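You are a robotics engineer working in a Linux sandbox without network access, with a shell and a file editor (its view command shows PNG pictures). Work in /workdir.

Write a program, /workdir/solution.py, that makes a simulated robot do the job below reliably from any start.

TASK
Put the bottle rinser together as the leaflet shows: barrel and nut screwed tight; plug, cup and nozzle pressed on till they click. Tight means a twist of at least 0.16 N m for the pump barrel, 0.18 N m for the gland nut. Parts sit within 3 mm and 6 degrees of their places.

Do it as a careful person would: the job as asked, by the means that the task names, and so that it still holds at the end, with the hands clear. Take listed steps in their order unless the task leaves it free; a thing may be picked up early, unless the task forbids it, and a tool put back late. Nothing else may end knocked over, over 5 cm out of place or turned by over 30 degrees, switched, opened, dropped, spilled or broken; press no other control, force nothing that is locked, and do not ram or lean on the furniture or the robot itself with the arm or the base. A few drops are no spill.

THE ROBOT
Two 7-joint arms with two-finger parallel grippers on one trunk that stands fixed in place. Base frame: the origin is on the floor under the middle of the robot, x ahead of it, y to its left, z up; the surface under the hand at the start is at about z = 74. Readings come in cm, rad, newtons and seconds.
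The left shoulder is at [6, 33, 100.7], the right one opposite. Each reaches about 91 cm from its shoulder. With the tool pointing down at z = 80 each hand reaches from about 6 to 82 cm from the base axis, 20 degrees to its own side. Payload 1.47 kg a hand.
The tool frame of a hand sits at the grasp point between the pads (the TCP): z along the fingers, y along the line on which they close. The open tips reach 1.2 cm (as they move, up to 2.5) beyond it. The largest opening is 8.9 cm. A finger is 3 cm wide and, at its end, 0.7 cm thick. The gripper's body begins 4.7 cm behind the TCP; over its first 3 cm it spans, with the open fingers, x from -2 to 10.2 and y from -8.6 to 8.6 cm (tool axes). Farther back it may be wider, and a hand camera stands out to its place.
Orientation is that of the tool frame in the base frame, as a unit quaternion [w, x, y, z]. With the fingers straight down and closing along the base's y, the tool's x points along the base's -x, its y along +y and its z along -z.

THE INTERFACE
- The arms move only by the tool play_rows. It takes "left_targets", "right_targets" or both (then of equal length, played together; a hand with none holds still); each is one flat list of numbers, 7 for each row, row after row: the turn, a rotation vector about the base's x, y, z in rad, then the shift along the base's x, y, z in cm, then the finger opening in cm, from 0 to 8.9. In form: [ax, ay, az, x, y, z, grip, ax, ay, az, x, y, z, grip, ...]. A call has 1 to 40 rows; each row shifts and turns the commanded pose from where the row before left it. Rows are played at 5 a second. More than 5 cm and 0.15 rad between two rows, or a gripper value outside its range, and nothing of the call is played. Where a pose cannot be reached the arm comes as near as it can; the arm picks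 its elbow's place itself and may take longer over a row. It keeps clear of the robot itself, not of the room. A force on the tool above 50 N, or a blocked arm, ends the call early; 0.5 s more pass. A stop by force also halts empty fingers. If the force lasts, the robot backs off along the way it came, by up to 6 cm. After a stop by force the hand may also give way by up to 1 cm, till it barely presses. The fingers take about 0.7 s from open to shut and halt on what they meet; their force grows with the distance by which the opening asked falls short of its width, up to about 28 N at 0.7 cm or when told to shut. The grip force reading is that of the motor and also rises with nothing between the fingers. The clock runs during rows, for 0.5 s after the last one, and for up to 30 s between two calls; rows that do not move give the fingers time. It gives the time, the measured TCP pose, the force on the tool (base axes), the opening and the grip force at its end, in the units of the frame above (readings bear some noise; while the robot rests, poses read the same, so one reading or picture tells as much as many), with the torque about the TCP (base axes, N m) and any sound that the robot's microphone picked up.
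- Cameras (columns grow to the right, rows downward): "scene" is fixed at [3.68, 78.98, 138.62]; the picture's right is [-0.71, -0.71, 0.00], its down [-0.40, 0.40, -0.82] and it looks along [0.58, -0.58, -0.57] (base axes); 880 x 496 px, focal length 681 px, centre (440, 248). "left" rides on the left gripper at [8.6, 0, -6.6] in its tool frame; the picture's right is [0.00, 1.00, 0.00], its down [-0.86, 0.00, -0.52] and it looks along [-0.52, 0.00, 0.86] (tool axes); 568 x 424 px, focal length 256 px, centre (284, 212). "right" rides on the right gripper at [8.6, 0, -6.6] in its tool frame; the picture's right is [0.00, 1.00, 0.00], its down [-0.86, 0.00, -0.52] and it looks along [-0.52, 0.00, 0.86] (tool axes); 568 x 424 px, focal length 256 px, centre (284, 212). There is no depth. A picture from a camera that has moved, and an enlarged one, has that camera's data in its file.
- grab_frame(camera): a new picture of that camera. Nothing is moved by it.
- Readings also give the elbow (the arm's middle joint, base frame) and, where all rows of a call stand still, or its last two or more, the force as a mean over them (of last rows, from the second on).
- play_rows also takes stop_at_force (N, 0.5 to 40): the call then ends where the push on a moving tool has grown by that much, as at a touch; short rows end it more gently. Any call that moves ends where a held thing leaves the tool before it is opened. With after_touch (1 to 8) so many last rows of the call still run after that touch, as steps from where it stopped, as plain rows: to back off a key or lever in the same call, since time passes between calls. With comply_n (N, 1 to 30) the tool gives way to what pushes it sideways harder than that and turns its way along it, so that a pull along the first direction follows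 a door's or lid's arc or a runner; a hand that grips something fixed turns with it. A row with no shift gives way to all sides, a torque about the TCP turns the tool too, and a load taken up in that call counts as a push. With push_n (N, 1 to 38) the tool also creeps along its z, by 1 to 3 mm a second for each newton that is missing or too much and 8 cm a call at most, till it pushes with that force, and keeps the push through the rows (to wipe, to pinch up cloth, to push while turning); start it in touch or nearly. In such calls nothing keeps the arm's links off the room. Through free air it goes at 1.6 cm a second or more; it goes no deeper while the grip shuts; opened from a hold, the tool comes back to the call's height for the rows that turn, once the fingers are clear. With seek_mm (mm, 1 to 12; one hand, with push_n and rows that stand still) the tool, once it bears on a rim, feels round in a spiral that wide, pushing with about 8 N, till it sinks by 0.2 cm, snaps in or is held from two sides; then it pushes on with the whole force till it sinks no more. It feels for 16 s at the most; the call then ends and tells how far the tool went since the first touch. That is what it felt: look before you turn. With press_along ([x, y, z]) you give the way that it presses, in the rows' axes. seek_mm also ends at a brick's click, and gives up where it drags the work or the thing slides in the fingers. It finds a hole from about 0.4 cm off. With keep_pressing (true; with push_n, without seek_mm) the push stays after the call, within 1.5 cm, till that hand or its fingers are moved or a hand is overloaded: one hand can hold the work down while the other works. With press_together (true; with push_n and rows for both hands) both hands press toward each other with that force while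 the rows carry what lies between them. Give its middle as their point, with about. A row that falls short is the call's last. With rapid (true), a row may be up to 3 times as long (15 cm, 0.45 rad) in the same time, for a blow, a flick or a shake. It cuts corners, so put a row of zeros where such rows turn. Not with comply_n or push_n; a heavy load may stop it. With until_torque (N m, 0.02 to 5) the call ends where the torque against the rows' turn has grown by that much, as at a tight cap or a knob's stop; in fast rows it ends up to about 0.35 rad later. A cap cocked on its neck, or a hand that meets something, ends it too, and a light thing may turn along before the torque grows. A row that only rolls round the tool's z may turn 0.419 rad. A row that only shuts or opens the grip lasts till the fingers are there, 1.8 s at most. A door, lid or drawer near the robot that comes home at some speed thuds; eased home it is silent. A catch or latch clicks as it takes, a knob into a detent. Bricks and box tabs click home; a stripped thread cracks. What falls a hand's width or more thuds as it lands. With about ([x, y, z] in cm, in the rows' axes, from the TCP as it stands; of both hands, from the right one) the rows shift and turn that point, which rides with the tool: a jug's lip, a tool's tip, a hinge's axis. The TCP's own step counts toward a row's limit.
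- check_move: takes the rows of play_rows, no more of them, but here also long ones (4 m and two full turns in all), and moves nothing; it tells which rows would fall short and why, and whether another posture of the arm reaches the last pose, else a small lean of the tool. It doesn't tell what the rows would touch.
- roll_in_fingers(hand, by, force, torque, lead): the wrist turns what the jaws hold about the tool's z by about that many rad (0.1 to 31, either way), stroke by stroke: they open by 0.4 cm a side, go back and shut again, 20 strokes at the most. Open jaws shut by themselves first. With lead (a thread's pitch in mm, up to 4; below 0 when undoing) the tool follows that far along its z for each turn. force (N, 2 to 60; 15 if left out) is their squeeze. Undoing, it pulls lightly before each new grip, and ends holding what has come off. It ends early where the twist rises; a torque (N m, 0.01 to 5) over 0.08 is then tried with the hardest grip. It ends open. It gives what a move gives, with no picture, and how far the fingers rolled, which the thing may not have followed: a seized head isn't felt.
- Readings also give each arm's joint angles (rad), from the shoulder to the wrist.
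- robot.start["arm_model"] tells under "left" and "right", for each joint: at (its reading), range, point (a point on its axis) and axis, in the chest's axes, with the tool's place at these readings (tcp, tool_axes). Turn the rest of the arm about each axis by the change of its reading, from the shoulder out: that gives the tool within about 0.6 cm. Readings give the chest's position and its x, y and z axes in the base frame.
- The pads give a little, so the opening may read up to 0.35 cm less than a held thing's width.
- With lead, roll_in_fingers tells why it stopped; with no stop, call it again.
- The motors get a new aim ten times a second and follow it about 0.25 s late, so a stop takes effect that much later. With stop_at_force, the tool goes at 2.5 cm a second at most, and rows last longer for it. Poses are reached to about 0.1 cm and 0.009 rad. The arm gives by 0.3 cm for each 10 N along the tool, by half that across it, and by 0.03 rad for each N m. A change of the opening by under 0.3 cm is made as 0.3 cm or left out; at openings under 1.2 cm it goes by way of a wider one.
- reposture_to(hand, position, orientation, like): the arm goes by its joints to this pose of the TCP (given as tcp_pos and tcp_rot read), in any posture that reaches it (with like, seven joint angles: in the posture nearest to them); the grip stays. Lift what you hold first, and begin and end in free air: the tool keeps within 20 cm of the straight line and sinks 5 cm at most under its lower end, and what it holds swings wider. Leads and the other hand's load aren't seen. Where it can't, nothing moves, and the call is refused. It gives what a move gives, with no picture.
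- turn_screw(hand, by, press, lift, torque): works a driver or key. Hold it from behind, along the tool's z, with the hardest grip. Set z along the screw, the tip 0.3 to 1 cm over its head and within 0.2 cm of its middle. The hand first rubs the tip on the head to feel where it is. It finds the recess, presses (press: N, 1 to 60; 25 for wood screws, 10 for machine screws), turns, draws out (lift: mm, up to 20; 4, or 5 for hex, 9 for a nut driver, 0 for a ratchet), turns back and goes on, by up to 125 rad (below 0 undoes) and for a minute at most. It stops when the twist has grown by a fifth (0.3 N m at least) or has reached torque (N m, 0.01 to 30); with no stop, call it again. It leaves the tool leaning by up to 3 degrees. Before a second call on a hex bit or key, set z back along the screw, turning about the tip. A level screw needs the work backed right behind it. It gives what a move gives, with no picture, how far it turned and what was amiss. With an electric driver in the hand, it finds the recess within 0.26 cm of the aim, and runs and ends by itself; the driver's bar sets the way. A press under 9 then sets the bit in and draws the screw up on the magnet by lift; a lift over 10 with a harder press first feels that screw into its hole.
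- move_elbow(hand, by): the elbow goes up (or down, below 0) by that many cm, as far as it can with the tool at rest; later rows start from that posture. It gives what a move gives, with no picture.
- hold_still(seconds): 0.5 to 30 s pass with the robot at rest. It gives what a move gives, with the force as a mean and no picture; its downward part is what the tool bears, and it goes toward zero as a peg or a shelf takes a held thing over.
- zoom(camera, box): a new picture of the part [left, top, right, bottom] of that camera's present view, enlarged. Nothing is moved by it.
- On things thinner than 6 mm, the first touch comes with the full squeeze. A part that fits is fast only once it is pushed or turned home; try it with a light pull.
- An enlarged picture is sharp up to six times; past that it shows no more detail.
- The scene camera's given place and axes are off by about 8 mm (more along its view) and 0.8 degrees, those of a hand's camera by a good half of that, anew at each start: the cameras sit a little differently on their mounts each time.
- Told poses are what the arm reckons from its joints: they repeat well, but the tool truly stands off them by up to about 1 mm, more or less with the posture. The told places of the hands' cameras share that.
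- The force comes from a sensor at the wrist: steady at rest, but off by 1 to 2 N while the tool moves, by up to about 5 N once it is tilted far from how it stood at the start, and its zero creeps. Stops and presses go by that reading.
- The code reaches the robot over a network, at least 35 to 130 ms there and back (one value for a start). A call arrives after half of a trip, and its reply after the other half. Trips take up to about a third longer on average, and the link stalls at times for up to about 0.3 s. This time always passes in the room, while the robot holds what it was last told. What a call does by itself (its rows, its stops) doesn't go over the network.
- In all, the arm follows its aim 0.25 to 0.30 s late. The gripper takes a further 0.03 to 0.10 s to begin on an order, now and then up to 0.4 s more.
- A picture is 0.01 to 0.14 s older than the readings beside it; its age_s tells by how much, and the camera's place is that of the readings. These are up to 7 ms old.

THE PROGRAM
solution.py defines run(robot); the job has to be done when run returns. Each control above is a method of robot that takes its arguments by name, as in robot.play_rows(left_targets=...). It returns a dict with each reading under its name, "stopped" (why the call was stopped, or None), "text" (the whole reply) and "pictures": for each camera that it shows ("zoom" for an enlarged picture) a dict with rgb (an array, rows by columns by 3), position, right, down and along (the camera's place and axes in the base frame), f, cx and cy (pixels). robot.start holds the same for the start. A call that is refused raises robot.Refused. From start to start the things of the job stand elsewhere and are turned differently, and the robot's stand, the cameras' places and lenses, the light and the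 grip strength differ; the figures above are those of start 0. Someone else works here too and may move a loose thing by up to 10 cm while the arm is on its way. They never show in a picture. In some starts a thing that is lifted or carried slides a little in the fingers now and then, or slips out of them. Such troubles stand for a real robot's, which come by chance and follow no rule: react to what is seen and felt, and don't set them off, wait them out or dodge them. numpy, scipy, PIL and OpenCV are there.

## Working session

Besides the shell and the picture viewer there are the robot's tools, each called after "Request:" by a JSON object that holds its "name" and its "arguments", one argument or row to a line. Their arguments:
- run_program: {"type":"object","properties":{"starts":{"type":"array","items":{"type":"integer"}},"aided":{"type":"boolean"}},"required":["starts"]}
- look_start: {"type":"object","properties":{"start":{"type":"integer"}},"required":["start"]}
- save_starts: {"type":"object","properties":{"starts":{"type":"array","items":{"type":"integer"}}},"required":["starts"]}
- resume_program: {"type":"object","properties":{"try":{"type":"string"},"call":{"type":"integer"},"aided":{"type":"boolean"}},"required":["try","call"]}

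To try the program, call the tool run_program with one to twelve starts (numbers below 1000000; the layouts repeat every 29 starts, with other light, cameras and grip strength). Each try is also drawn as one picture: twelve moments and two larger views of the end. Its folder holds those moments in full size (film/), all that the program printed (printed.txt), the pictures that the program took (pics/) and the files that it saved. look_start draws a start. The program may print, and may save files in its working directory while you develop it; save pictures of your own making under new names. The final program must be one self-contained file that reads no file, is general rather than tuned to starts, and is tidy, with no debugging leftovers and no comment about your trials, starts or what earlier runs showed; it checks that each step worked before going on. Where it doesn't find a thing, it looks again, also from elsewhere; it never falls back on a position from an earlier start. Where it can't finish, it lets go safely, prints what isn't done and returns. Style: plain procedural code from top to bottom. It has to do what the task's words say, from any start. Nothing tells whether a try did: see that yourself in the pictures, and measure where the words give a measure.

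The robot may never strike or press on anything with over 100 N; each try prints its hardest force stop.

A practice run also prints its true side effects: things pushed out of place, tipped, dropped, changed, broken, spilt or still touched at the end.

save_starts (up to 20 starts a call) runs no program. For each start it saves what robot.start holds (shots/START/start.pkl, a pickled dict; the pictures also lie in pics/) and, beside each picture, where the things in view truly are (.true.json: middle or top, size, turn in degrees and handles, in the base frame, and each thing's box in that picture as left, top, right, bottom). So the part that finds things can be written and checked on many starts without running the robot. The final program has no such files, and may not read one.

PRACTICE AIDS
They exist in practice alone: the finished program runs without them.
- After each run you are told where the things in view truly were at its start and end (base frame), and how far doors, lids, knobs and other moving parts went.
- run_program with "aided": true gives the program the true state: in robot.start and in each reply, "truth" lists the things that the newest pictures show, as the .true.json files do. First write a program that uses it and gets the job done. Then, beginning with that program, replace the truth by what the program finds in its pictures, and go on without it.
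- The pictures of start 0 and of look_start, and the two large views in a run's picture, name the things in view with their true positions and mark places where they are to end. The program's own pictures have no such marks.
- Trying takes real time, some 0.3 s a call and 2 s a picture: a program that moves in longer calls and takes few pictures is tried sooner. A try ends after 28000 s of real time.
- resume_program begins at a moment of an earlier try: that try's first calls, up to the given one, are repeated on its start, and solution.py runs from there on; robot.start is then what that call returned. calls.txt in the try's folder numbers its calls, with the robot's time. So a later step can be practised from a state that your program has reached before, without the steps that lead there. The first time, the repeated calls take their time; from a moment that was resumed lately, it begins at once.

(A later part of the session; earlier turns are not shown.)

Request:
{"name": "run_program", "arguments": {
  "starts": [136,137,138,139,140,141,142,143,144,157]
}}

```text
start 136: the program ran to its end; ended at 1258 s after 839 calls; force stops 0; side effects: none; picture: runs/069_start136/film.png
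truly, at the start (base frame, cm): rinser bowl middle [58.2, 12.6, 77.0], turned 97.0 degrees; strainer ring middle [44.7, 41.5, 75.2], turned -43.0 degrees; seal ring middle [53.8, 26.9, 75.2], turned 124.0 degrees; valve ball middle [50.3, -8.2, 75.7], turned 99.0 degrees; spring middle [61.8, -28.1, 76.2], turned -22.0 degrees; plunger middle [73.5, -14.0, 79.7], turned 90.0 degrees; guide bush middle [58.2, -5.1, 76.1], turned -167.0 degrees; drip grid middle [68.5, 36.5, 76.2], turned 90.0 degrees; drain plug middle [54.3, -13.9, 76.3], turned -20.0 degrees; pump barrel middle [68.9, -11.5, 78.7], turned 90.0 degrees; gland nut middle [65.0, -19.4, 75.8], turned -30.0 degrees; bottle cup middle [75.7, -21.8, 76.8], turned 165.0 degrees; spray nozzle middle [57.8, -12.3, 76.3], turned 172.0 degrees; grid board middle [64.0, 36.5, 74.8], turned -90.0 degrees; pump board middle [63.5, -14.0, 75.2], turned -90.0 degrees
truly, at the end (base frame, cm): rinser bowl middle [35.4, 4.2, 77.0], turned 61.0 degrees; strainer ring middle [35.3, 4.1, 76.0], turned -135.0 degrees; seal ring middle [35.4, 4.2, 75.6], turned 69.0 degrees; valve ball middle [35.4, 4.1, 77.5], turned 136.0 degrees; spring middle [35.4, 4.1, 79.4], turned 33.0 degrees; plunger middle [35.4, 4.2, 86.4], turned 115.0 degrees; guide bush middle [35.3, 4.1, 83.9], turned -171.0 degrees; drip grid middle [35.4, 4.1, 80.7], turned 113.0 degrees; drain plug middle [39.5, 7.6, 76.0], turned -2.0 degrees; pump barrel middle [35.4, 4.2, 79.7], turned 99.0 degrees; gland nut middle [35.4, 4.2, 83.3], turned -30.0 degrees; bottle cup middle [35.4, 4.2, 88.3], turned -144.0 degrees; spray nozzle middle [35.4, 4.2, 91.4], turned -157.0 degrees; muslin middle [35.0, -58.3, 75.9], its own corners [[25.5, -62.3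, 74.1], [29.8, -55.0, 74.1], [40.3, -55.8, 74.1], [34.4, -65.4, 74.2]], 23% lying open; blue glass cloth middle [52.6, -60.7, 76.0], its own corners [[52.3, -61.0, 74.1], [57.0, -49.0, 75.8], [57.8, -53.5, 77.1], [42.7, -66.3, 74.1]], 22% lying open; grid board middle [64.0, 36.5, 74.8], turned -90.0 degrees
The rinser is together.

start 137: the program ran to its end; ended at 1410 s after 969 calls; force stops 0; side effects: none; picture: runs/069_start137/film.png
truly, at the start (base frame, cm): rinser bowl middle [66.4, 22.3, 77.0], turned -89.0 degrees; strainer ring middle [44.7, 44.3, 75.2], turned 123.0 degrees; seal ring middle [70.7, 41.8, 75.2], turned -97.0 degrees; valve ball middle [51.3, -1.9, 75.7], turned 42.0 degrees; spring middle [58.5, 0.6, 77.2], turned 112.0 degrees; plunger middle [73.5, -4.0, 79.7], turned 90.0 degrees; guide bush middle [54.5, -17.7, 75.5], turned -111.0 degrees; drip grid middle [68.6, 55.7, 76.2], turned -81.0 degrees; drain plug middle [61.0, -9.3, 76.2], turned -154.0 degrees; pump barrel middle [67.8, 10.8, 78.1], turned 27.0 degrees; gland nut middle [61.5, -17.4, 75.5], turned -171.0 degrees; bottle cup middle [77.0, -12.4, 76.8], turned 21.0 degrees; spray nozzle middle [48.0, -9.3, 74.8], turned 91.0 degrees; pump board middle [63.5, -4.0, 75.2], turned -90.0 degrees; muslin middle [35.0, -48.3, 75.9], its own corners [[25.5, -52.3, 74.1], [29.8, -45.0, 74.1], [40.3, -45.8, 74.1], [34.4, -55.4, 74.2]], 23% lying open
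truly, at the end (base frame, cm): rinser bowl middle [34.9, 0.2, 77.0], turned -129.0 degrees; strainer ring middle [34.8, 0.2, 76.0], turned 79.0 degrees; seal ring middle [35.0, 0.2, 75.6], turned -178.0 degrees; valve ball middle [34.9, 0.2, 77.5], turned 37.0 degrees; spring middle [34.9, 0.2, 79.4], turned 81.0 degrees; plunger middle [34.9, 0.2, 86.4], turned 45.0 degrees; guide bush middle [34.9, 0.2, 83.9], turned -149.0 degrees; drip grid middle [34.8, 0.3, 80.7], turned -57.0 degrees; drain plug middle [30.2, -2.4, 76.1], turned -141.0 degrees; pump barrel middle [34.9, 0.2, 79.7], turned 162.0 degrees; gland nut middle [34.9, 0.2, 83.3], turned 134.0 degrees; bottle cup middle [34.9, 0.2, 88.3], turned 59.0 degrees; spray nozzle middle [34.9, 0.2, 91.5], turned -3.0 degrees; muslin middle [35.0, -48.3, 75.9], its own corners [[25.5, -52.3, 74.1], [29.8, -45.0, 74.1], [40.3, -45.8, 74.1], [34.4, -55.4, 74.2]], 23% lying open; blue glass cloth middle [52.6, -50.7, 76.0], its own corners [[52.3, -51.0, 74.1], [57.0, -39.0, 75.8], [57.8, -43.5, 77.1], [42.7, -56.3, 74.1]], 22% lying open; grid board middle [64.0, 46.5, 74.8], turned -90.0 degrees
the strainer is no longer where it was
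The rinser is together.

start 138: the program ran to its end; ended at 1442 s after 969 calls; force stops 0; side effects: none; picture: runs/069_start138/film.png
truly, at the start (base frame, cm): rinser bowl middle [59.4, 3.4, 77.0], turned 89.0 degrees; strainer ring middle [45.9, 29.2, 75.2], turned -112.0 degrees; seal ring middle [54.5, 19.0, 75.2], turned 115.0 degrees; valve ball middle [62.6, -21.7, 75.7], turned -129.0 degrees; spring middle [56.4, -24.5, 77.2], turned 119.0 degrees; plunger middle [73.5, -25.9, 79.7], turned 88.0 degrees; guide bush middle [46.7, -23.2, 75.2], turned 31.0 degrees; drip grid middle [67.6, 23.4, 76.2], turned -1.0 degrees; drain plug middle [58.2, -36.0, 76.2], turned 176.0 degrees; pump barrel middle [66.0, -29.0, 78.7], turned 26.0 degrees; gland nut middle [63.2, -16.3, 75.8], turned -143.0 degrees; bottle cup middle [66.7, -36.3, 76.8], turned -15.0 degrees; spray nozzle middle [57.7, -17.9, 76.3], turned 70.0 degrees; grid board middle [64.0, 26.5, 74.8], turned -90.0 degrees; pump board middle [63.5, -25.5, 75.2], turned -92.0 degrees
truly, at the end (base frame, cm): rinser bowl middle [36.5, 0.1, 77.0], turned 62.0 degrees; strainer ring middle [36.7, -0.3, 76.3], turned 179.0 degrees; seal ring middle [36.6, 0.0, 75.6], turned 108.0 degrees; valve ball middle [36.5, 0.1, 77.5], turned -111.0 degrees; spring middle [36.5, 0.0, 79.4], turned 140.0 degrees; plunger middle [36.5, 0.0, 86.4], turned 117.0 degrees; guide bush middle [36.5, 0.0, 83.9], turned 138.0 degrees; drip grid middle [36.4, 0.1, 80.7], turned -112.0 degrees; drain plug middle [40.6, 3.6, 76.1], turned -131.0 degrees; pump barrel middle [36.5, 0.1, 79.7], turned 43.0 degrees; gland nut middle [36.5, 0.1, 83.3], turned -144.0 degrees; bottle cup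 middle [36.5, 0.0, 88.3], turned 41.0 degrees; spray nozzle middle [36.5, 0.1, 91.4], turned 97.0 degrees; muslin middle [35.0, -68.3, 75.9], its own corners [[25.5, -72.3, 74.1], [29.8, -65.0, 74.1], [40.3, -65.8, 74.1], [34.4, -75.4, 74.2]], 23% lying open; blue glass cloth middle [52.6, -70.7, 76.0], its own corners [[52.3, -71.0, 74.1], [57.0, -59.0, 75.8], [57.8, -63.5, 77.1], [42.7, -76.3, 74.1]], 22% lying open
the right hand was stopped: stopped in row 6 (right hand): the held thing left the tool; the commanded pose is now the measured one
The rinser is together.

start 139: the program ran to its end; ended at 1376 s after 923 calls; force stops 0; side effects: none; picture: runs/069_start139/film.png
truly, at the start (base frame, cm): rinser bowl middle [59.3, 13.3, 77.0], turned 100.0 degrees; strainer ring middle [47.5, 47.1, 75.8], turned 82.0 degrees; seal ring middle [51.4, 28.0, 75.2], turned -22.0 degrees; valve ball middle [60.1, -3.4, 75.7], turned -114.0 degrees; spring middle [56.4, -10.9, 77.2], turned 55.0 degrees; plunger middle [73.5, -14.0, 79.7], turned 90.0 degrees; guide bush middle [64.1, -10.5, 76.1], turned 162.0 degrees; drip grid middle [68.4, 47.4, 76.2], turned 83.0 degrees; drain plug middle [55.0, -15.2, 76.2], turned -63.0 degrees; pump barrel middle [73.4, 3.0, 75.7], turned -177.0 degrees; gland nut middle [59.1, -20.4, 75.8], turned -13.0 degrees; bottle cup middle [80.8, -23.5, 75.8], turned -106.0 degrees; spray nozzle middle [50.1, -26.1, 76.3], turned 179.0 degrees; grid board middle [63.6, 37.0, 74.8], turned -88.0 degrees; pump board middle [63.5, -14.0, 75.2], turned -90.0 degrees
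truly, at the end (base frame, cm): rinser bowl middle [35.1, 3.2, 77.0], turned 51.0 degrees; strainer ring middle [35.2, 3.2, 76.0], turned -18.0 degrees; seal ring middle [35.1, 3.2, 75.6], turned -86.0 degrees; valve ball middle [35.1, 3.2, 77.5], turned -102.0 degrees; spring middle [35.1, 3.2, 79.4], turned 62.0 degrees; plunger middle [35.2, 3.2, 86.4], turned 106.0 degrees; guide bush middle [35.2, 3.3, 83.9], turned 163.0 degrees; drip grid middle [35.1, 3.4, 80.7], turned 97.0 degrees; drain plug middle [39.8, 5.8, 76.1], turned -65.0 degrees; pump barrel middle [35.1, 3.2, 79.7], turned 128.0 degrees; gland nut middle [35.1, 3.2, 83.3], turned -13.0 degrees; bottle cup middle [35.2, 3.2, 88.3], turned 156.0 degrees; spray nozzle middle [35.2, 3.3, 91.4], turned -132.0 degrees; muslin middle [35.0, -58.3, 75.9], its own corners [[25.5, -62.3, 74.1], [29.8, -55.0, 74.1], [40.3, -55.8, 74.1], [34.4, -65.4, 74.2]], 23% lying open; blue glass cloth middle [52.6, -60.7, 76.0], its own corners [[52.3, -61.0, 74.1], [57.0, -49.0, 75.8], [57.8, -53.5, 77.1], [42.7, -66.3, 74.1]], 22% lying open; grid board middle [63.6, 37.0, 74.8], turned -88.0 degrees
the bowl is no longer where it was
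The rinser is together.

start 140: the program ran to its end; ended at 1623 s after 1068 calls; force stops 0; side effects: none; picture: runs/069_start140/film.png
truly, at the start (base frame, cm): rinser bowl middle [72.9, 18.1, 77.0], turned -92.0 degrees; strainer ring middle [49.7, 51.4, 75.2], turned 176.0 degrees; seal ring middle [71.7, 31.7, 75.2], turned -159.0 degrees; valve ball middle [68.7, -26.2, 74.7], turned -171.0 degrees; spring middle [60.4, -3.2, 77.2], turned -115.0 degrees; plunger middle [78.5, -9.0, 79.7], turned 90.0 degrees; guide bush middle [51.3, -17.1, 75.2], turned -104.0 degrees; drip grid middle [75.1, 50.5, 76.2], turned 100.0 degrees; drain plug middle [62.8, -10.3, 76.2], turned 131.0 degrees; pump barrel middle [81.2, 7.6, 75.7], turned -19.0 degrees; gland nut middle [57.3, -25.5, 74.8], turned -176.0 degrees; bottle cup middle [71.0, -19.1, 76.8], turned -167.0 degrees; spray nozzle middle [60.4, 1.4, 76.3], turned 100.0 degrees; pump board middle [68.5, -9.0, 75.2], turned -90.0 degrees; muslin middle [40.0, -53.3, 75.9], its own corners [[30.5, -57.3, 74.1], [34.8, -50.0, 74.1], [45.3, -50.8, 74.1], [39.4, -60.4, 74.2]], 23% lying open
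truly, at the end (base frame, cm): rinser bowl middle [37.1, 0.2, 77.0], turned -139.0 degrees; strainer ring middle [37.2, 0.2, 76.0], turned 56.0 degrees; seal ring middle [37.0, 0.2, 75.6], turned 17.0 degrees; valve ball middle [37.0, 0.2, 77.5], turned 103.0 degrees; spring middle [37.1, 0.2, 79.4], turned -119.0 degrees; plunger middle [37.1, 0.3, 86.4], turned 85.0 degrees; guide bush middle [37.1, 0.2, 83.9], turned -56.0 degrees; drip grid middle [37.0, 0.3, 80.7], turned -65.0 degrees; drain plug middle [32.0, -1.6, 76.1], turned 122.0 degrees; pump barrel middle [37.1, 0.2, 79.7], turned 126.0 degrees; gland nut middle [37.1, 0.2, 83.3], turned -175.0 degrees; bottle cup middle [37.1, 0.3, 88.3], turned -121.0 degrees; spray nozzle middle [37.1, 0.3, 91.5], turned 113.0 degrees; muslin middle [40.0, -53.3, 75.9], its own corners [[30.5, -57.3, 74.1], [34.8, -50.0, 74.1], [45.3, -50.8, 74.1], [39.4, -60.4, 74.2]], 23% lying open; blue glass cloth middle [57.6, -55.7, 76.0], its own corners [[57.3, -56.0, 74.1], [62.0, -44.0, 75.8], [62.8, -48.5, 77.1], [47.7, -61.3, 74.1]], 22% lying open
the bush won't come to lie as it should
The rinser is together.

start 141: the program ran to its end; ended at 1446 s after 967 calls; force stops 0; side effects: none; picture: runs/069_start141/film.png
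truly, at the start (base frame, cm): rinser bowl middle [65.9, 8.4, 77.0], turned -96.0 degrees; strainer ring middle [45.3, 32.1, 75.2], turned -178.0 degrees; seal ring middle [50.1, 20.6, 75.0], turned 74.0 degrees; valve ball middle [62.2, -36.4, 74.7], turned -87.0 degrees; spring middle [50.0, -10.0, 77.2], turned -95.0 degrees; plunger middle [73.7, -17.8, 79.7], turned 91.0 degrees; guide bush middle [55.7, -22.2, 76.1], turned 5.0 degrees; drip grid middle [68.5, 31.5, 76.2], turned 90.0 degrees; drain plug middle [44.1, -13.1, 74.9], turned -156.0 degrees; pump barrel middle [65.5, -6.2, 78.7], turned 88.0 degrees; gland nut middle [63.4, -22.4, 75.8], turned -84.0 degrees; bottle cup middle [75.6, -23.9, 76.8], turned 38.0 degrees; spray nozzle middle [64.7, -12.9, 76.3], turned -71.0 degrees; grid board middle [64.0, 31.5, 74.8], turned -90.0 degrees; pump board middle [63.7, -18.0, 75.2], turned -89.0 degrees
truly, at the end (base frame, cm): rinser bowl middle [34.5, 0.9, 77.0], turned 163.0 degrees; strainer ring middle [34.6, 0.9, 76.0], turned 28.0 degrees; seal ring middle [34.5, 1.0, 75.6], turned 22.0 degrees; spring middle [34.6, 0.9, 79.4], turned -160.0 degrees; plunger middle [34.5, 1.0, 86.4], turned 42.0 degrees; guide bush middle [34.5, 0.9, 83.9], turned -67.0 degrees; drip grid middle [34.4, 1.0, 80.7], turned -30.0 degrees; drain plug middle [30.3, 4.3, 76.1], turned -68.0 degrees; pump barrel middle [34.5, 0.9, 79.7], turned 25.0 degrees; gland nut middle [34.5, 0.9, 83.3], turned -156.0 degrees; bottle cup middle [34.5, 1.0, 88.3], turned 95.0 degrees; spray nozzle middle [34.6, 1.0, 91.5], turned -40.0 degrees; muslin middle [35.0, -63.3, 75.9], its own corners [[25.5, -67.3, 74.1], [29.8, -60.0, 74.1], [40.3, -60.8, 74.1], [34.4, -70.4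, 74.2]], 23% lying open; blue glass cloth middle [52.6, -65.7, 76.0], its own corners [[52.3, -66.0, 74.1], [57.0, -54.0, 75.8], [57.8, -58.5, 77.1], [42.7, -71.3, 74.1]], 22% lying open
The rinser is together.

start 142: the program ran to its end; ended at 1405 s after 997 calls; force stops 0; side effects: none; picture: runs/069_start142/film.png
truly, at the start (base frame, cm): rinser bowl middle [64.4, 11.2, 77.0], turned 166.0 degrees; strainer ring middle [48.4, 38.7, 75.9], turned 1.0 degrees; seal ring middle [53.3, 32.0, 75.2], turned 90.0 degrees; valve ball middle [51.0, -19.9, 75.7], turned 135.0 degrees; spring middle [61.9, -24.0, 77.2], turned 13.0 degrees; plunger middle [73.5, -14.0, 79.7], turned 90.0 degrees; guide bush middle [64.6, -29.2, 75.1], turned 35.0 degrees; drip grid middle [68.5, 37.0, 76.2], turned 90.0 degrees; drain plug middle [57.2, -30.8, 75.2], turned 124.0 degrees; pump barrel middle [70.2, -7.6, 78.7], turned 151.0 degrees; gland nut middle [57.7, -6.3, 75.8], turned 164.0 degrees; bottle cup middle [71.8, -20.9, 76.8], turned 172.0 degrees; spray nozzle middle [64.2, -15.3, 76.3], turned 46.0 degrees; pump board middle [63.5, -14.0, 75.2], turned -90.0 degrees; grid board middle [64.0, 37.0, 74.8], turned -90.0 degrees; muslin middle [35.0, -58.3, 75.9], its own corners [[25.5, -62.3, 74.1], [29.8, -55.0, 74.1], [40.3, -55.8, 74.1], [34.4, -65.4, 74.2]], 23% lying open
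truly, at the end (base frame, cm): rinser bowl middle [35.7, 3.7, 77.0], turned 108.0 degrees; strainer ring middle [35.7, 3.6, 76.0], turned -115.0 degrees; seal ring middle [35.6, 3.7, 75.6], turned 2.0 degrees; valve ball middle [35.7, 3.7, 77.5], turned -178.0 degrees; spring middle [35.7, 3.7, 79.4], turned 59.0 degrees; plunger middle [35.7, 3.7, 86.4], turned 115.0 degrees; guide bush middle [35.7, 3.7, 83.9], turned 118.0 degrees; drip grid middle [35.7, 3.7, 80.7], turned 112.0 degrees; drain plug middle [36.0, 9.0, 76.0], turned 32.0 degrees; pump barrel middle [35.7, 3.7, 79.7], turned 143.0 degrees; gland nut middle [35.7, 3.7, 83.3], turned 137.0 degrees; bottle cup middle [35.7, 3.7, 88.3], turned -155.0 degrees; spray nozzle middle [35.7, 3.7, 91.4], turned 69.0 degrees; muslin middle [35.0, -58.3, 75.9], its own corners [[25.5, -62.3, 74.1], [29.8, -55.0, 74.1], [40.3, -55.8, 74.1], [34.4, -65.4, 74.2]], 23% lying open; blue glass cloth middle [52.6, -60.7, 76.0], its own corners [[52.3, -61.0, 74.1], [57.0, -49.0, 75.8], [57.8, -53.5, 77.1], [42.7, -66.3, 74.1]], 22% lying open; grid board middle [64.0, 37.0, 74.8], turned -90.0 degrees
the seal won't come to lie as it should
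the bush is no longer where it was
The rinser is together.

start 143: the program ran to its end; ended at 1528 s after 1089 calls; force stops 0; side effects: none; picture: runs/069_start143/film.png
truly, at the start (base frame, cm): rinser bowl middle [68.4, 8.5, 77.0], turned -98.0 degrees; strainer ring middle [50.7, 43.2, 75.7], turned -147.0 degrees; seal ring middle [57.5, 27.9, 75.2], turned 92.0 degrees; valve ball middle [64.6, -35.3, 74.7], turned -49.0 degrees; spring middle [56.0, -20.7, 77.2], turned 0.0 degrees; plunger middle [78.5, -19.0, 79.7], turned 90.0 degrees; guide bush middle [66.8, -15.2, 76.1], turned -33.0 degrees; drip grid middle [73.8, 41.6, 76.2], turned 2.0 degrees; drain plug middle [56.1, -36.1, 75.2], turned 149.0 degrees; pump barrel middle [77.5, -25.0, 78.7], turned 133.0 degrees; gland nut middle [66.8, -8.2, 75.8], turned 92.0 degrees; bottle cup middle [56.6, -7.1, 76.8], turned 151.0 degrees; spray nozzle middle [60.2, -23.2, 76.3], turned -137.0 degrees; pump board middle [68.5, -19.0, 75.2], turned -90.0 degrees
truly, at the end (base frame, cm): rinser bowl middle [37.5, 0.1, 77.0], turned -158.0 degrees; strainer ring middle [37.3, 0.1, 76.0], turned 140.0 degrees; seal ring middle [37.4, 0.1, 75.6], turned -65.0 degrees; valve ball middle [37.4, 0.1, 77.5], turned -39.0 degrees; spring middle [37.4, 0.1, 79.4], turned -9.0 degrees; plunger middle [37.4, 0.1, 86.4], turned 73.0 degrees; guide bush middle [37.4, 0.1, 83.9], turned -50.0 degrees; drip grid middle [37.4, 0.1, 80.7], turned -164.0 degrees; drain plug middle [32.1, 0.1, 76.0], turned 157.0 degrees; gland nut middle [37.5, 0.1, 83.3], turned 57.0 degrees; bottle cup middle [37.4, 0.1, 88.3], turned 172.0 degrees; spray nozzle middle [37.4, 0.1, 91.4], turned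 -100.0 degrees; muslin middle [40.0, -63.3, 75.9], its own corners [[30.5, -67.3, 74.1], [34.8, -60.0, 74.1], [45.3, -60.8, 74.1], [39.4, -70.4, 74.2]], 23% lying open; blue glass cloth middle [57.6, -65.7, 76.0], its own corners [[57.3, -66.0, 74.1], [62.0, -54.0, 75.8], [62.8, -58.5, 77.1], [47.7, -71.3, 74.1]], 22% lying open
the strainer is no longer where it was
the seal won't come to lie as it should
The rinser is together.

start 144: the program ran to its end; ended at 1388 s after 977 calls; force stops 0; side effects: none; picture: runs/069_start144/film.png
truly, at the start (base frame, cm): rinser bowl middle [65.1, 21.5, 77.0], turned -88.0 degrees; strainer ring middle [50.8, 45.8, 76.2], turned -177.0 degrees; seal ring middle [55.1, 35.6, 75.2], turned 36.0 degrees; valve ball middle [56.4, -9.0, 75.7], turned -55.0 degrees; spring middle [51.1, -8.7, 77.2], turned -140.0 degrees; plunger middle [73.5, -4.0, 79.7], turned 90.0 degrees; guide bush middle [58.2, -20.3, 75.1], turned -36.0 degrees; drip grid middle [69.1, 42.2, 76.2], turned -93.0 degrees; drain plug middle [65.9, -1.2, 76.2], turned 110.0 degrees; pump barrel middle [70.7, 1.7, 78.7], turned 40.0 degrees; gland nut middle [64.9, -17.4, 75.5], turned -132.0 degrees; bottle cup middle [75.8, -14.8, 76.8], turned 130.0 degrees; spray nozzle middle [60.4, 4.3, 76.3], turned -17.0 degrees; pump board middle [63.5, -4.0, 75.2], turned -90.0 degrees; muslin middle [35.0, -48.3, 75.9], its own corners [[25.5, -52.3, 74.1], [29.8, -45.0, 74.1], [40.3, -45.8, 74.1], [34.4, -55.4, 74.2]], 23% lying open; blue glass cloth middle [52.6, -50.7, 76.0], its own corners [[52.3, -51.0, 74.1], [57.0, -39.0, 75.8], [57.8, -43.5, 77.1], [42.7, -56.3, 74.1]], 22% lying open
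truly, at the end (base frame, cm): rinser bowl middle [35.0, -0.1, 77.0], turned -148.0 degrees; strainer ring middle [35.1, -0.2, 76.0], turned 46.0 degrees; seal ring middle [35.0, -0.2, 75.6], turned -50.0 degrees; valve ball middle [35.1, 0.0, 77.5], turned -130.0 degrees; spring middle [35.0, -0.1, 79.4], turned -127.0 degrees; plunger middle [35.1, -0.1, 86.4], turned 106.0 degrees; guide bush middle [35.1, -0.1, 83.9], turned -8.0 degrees; drip grid middle [35.0, -0.1, 80.7], turned -60.0 degrees; drain plug middle [29.7, -1.1, 76.0], turned 111.0 degrees; pump barrel middle [35.0, -0.1, 79.7], turned -78.0 degrees; gland nut middle [35.0, -0.1, 83.3], turned -176.0 degrees; bottle cup middle [35.1, -0.1, 88.3], turned 168.0 degrees; spray nozzle middle [35.1, -0.1, 91.4], turned -10.0 degrees; muslin middle [35.0, -48.3, 75.9], its own corners [[25.5, -52.3, 74.1], [29.8, -45.0, 74.1], [40.3, -45.8, 74.1], [34.4, -55.4, 74.2]], 23% lying open; blue glass cloth middle [52.6, -50.7, 76.0], its own corners [[52.3, -51.0, 74.1], [57.0, -39.0, 75.8], [57.8, -43.5, 77.1], [42.7, -56.3, 74.1]], 22% lying open; grid board middle [64.0, 46.5, 74.8], turned -90.0 degrees
the plug is not held as it should be
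The rinser is together.

start 157: the program ran to its end; ended at 1266 s after 806 calls; force stops 0; side effects: none; picture: runs/069_start157/film.png
truly, at the start (base frame, cm): rinser bowl middle [56.5, 17.7, 77.0], turned 179.0 degrees; strainer ring middle [48.5, 52.7, 75.8], turned 53.0 degrees; seal ring middle [55.3, 32.5, 75.2], turned -59.0 degrees; valve ball middle [59.4, -10.7, 75.7], turned 130.0 degrees; spring middle [47.0, -11.0, 75.0], turned -85.0 degrees; plunger middle [73.5, -9.0, 79.7], turned 90.0 degrees; guide bush middle [65.6, -6.1, 76.1], turned -17.0 degrees; drip grid middle [68.0, 48.9, 76.2], turned -95.0 degrees; drain plug middle [54.6, -5.1, 76.2], turned -60.0 degrees; pump barrel middle [72.7, -4.3, 78.7], turned -53.0 degrees; gland nut middle [61.2, -19.4, 75.8], turned -123.0 degrees; bottle cup middle [78.5, -18.2, 75.8], turned -44.0 degrees; spray nozzle middle [51.3, -16.7, 76.3], turned 86.0 degrees; grid board middle [64.0, 41.5, 74.8], turned -90.0 degrees; pump board middle [63.5, -9.0, 75.2], turned -90.0 degrees
truly, at the end (base frame, cm): rinser bowl middle [35.7, 8.3, 77.0], turned 163.0 degrees; strainer ring middle [35.6, 8.3, 76.0], turned -2.0 degrees; seal ring middle [35.7, 8.3, 75.6], turned -77.0 degrees; valve ball middle [35.7, 8.3, 77.5], turned 107.0 degrees; spring middle [35.7, 8.2, 79.5], turned 67.0 degrees; plunger middle [36.5, 6.3, 86.0], turned 134.0 degrees; guide bush middle [65.6, -6.1, 76.1], turned -17.0 degrees; drip grid middle [68.0, 48.9, 76.2], turned -95.0 degrees; drain plug middle [31.5, 11.7, 76.0], turned -65.0 degrees; pump barrel middle [35.7, 8.3, 79.7], turned 53.0 degrees; gland nut middle [61.2, -19.4, 75.8], turned -123.0 degrees; bottle cup middle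 [78.5, -18.2, 75.8], turned -44.0 degrees; spray nozzle middle [51.3, -16.7, 76.3], turned 86.0 degrees; muslin middle [35.0, -53.3, 75.9], its own corners [[25.5, -57.3, 74.1], [29.8, -50.0, 74.1], [40.3, -50.8, 74.1], [34.4, -60.4, 74.2]], 23% lying open; blue glass cloth middle [52.6, -55.7, 76.0], its own corners [[52.3, -56.0, 74.1], [57.0, -44.0, 75.8], [57.8, -48.5, 77.1], [42.7, -61.3, 74.1]], 22% lying open; grid board middle [64.0, 41.5, 74.8], turned -90.0 degrees
the plunger doesn't sit right
the plunger is nowhere to be seen
Not fitted: plunger, bush, nut, grid, cup, nozzle
```

```bash
cd /workdir && ls runs | tail -15 && cat runs/069_start157/printed.txt && cat runs/069_start138/printed.txt && cat tmp/sheet.py && wc -l src/*
```

```text
067_start123
067_start124
067_start125
068_start117
068_start122
069_start136
069_start137
069_start138
069_start139
069_start140
069_start141
069_start142
069_start143
069_start144
069_start157
the plunger doesn't sit right
the plunger is nowhere to be seen
Not fitted: plunger, bush, nut, grid, cup, nozzle
the right hand was stopped: stopped in row 6 (right hand): the held thing left the tool; the commanded pose is now the measured one
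The rinser is together.
import sys; exec(open('/workdir/dev/lib.py').read())
run,a,b=sys.argv[1],int(sys.argv[2]),int(sys.argv[3]); 
Z=[(n,f) for n,f in zoom_files(run).items() if a<=n<=b]
if len(sys.argv)>4: Z=Z[::int(sys.argv[4])]
Z=Z[:30]; c=6; r=(len(Z)+c-1)//c; S=np.zeros((r*238,c*318,3),np.uint8)
for k,(n,f) in enumerate(Z):
    im=np.array(Image.open(f+'.png').convert('RGB').resize((318,238))); cv2.putText(im,str(n),(4,18),0,0.6,(255,255,0),2)
    S[k//c*238:k//c*238+238,k%c*318:k%c*318+318]=im
Image.fromarray(S).save('/workdir/tmp/a.png')
   182 src/a_head.py
   144 src/b_arm.py
   240 src/c_fit.py
   347 src/d_find.py
   207 src/e_room.py
   271 src/f_look.py
   373 src/g_handle.py
   553 src/h_job.py
  2317 total
```

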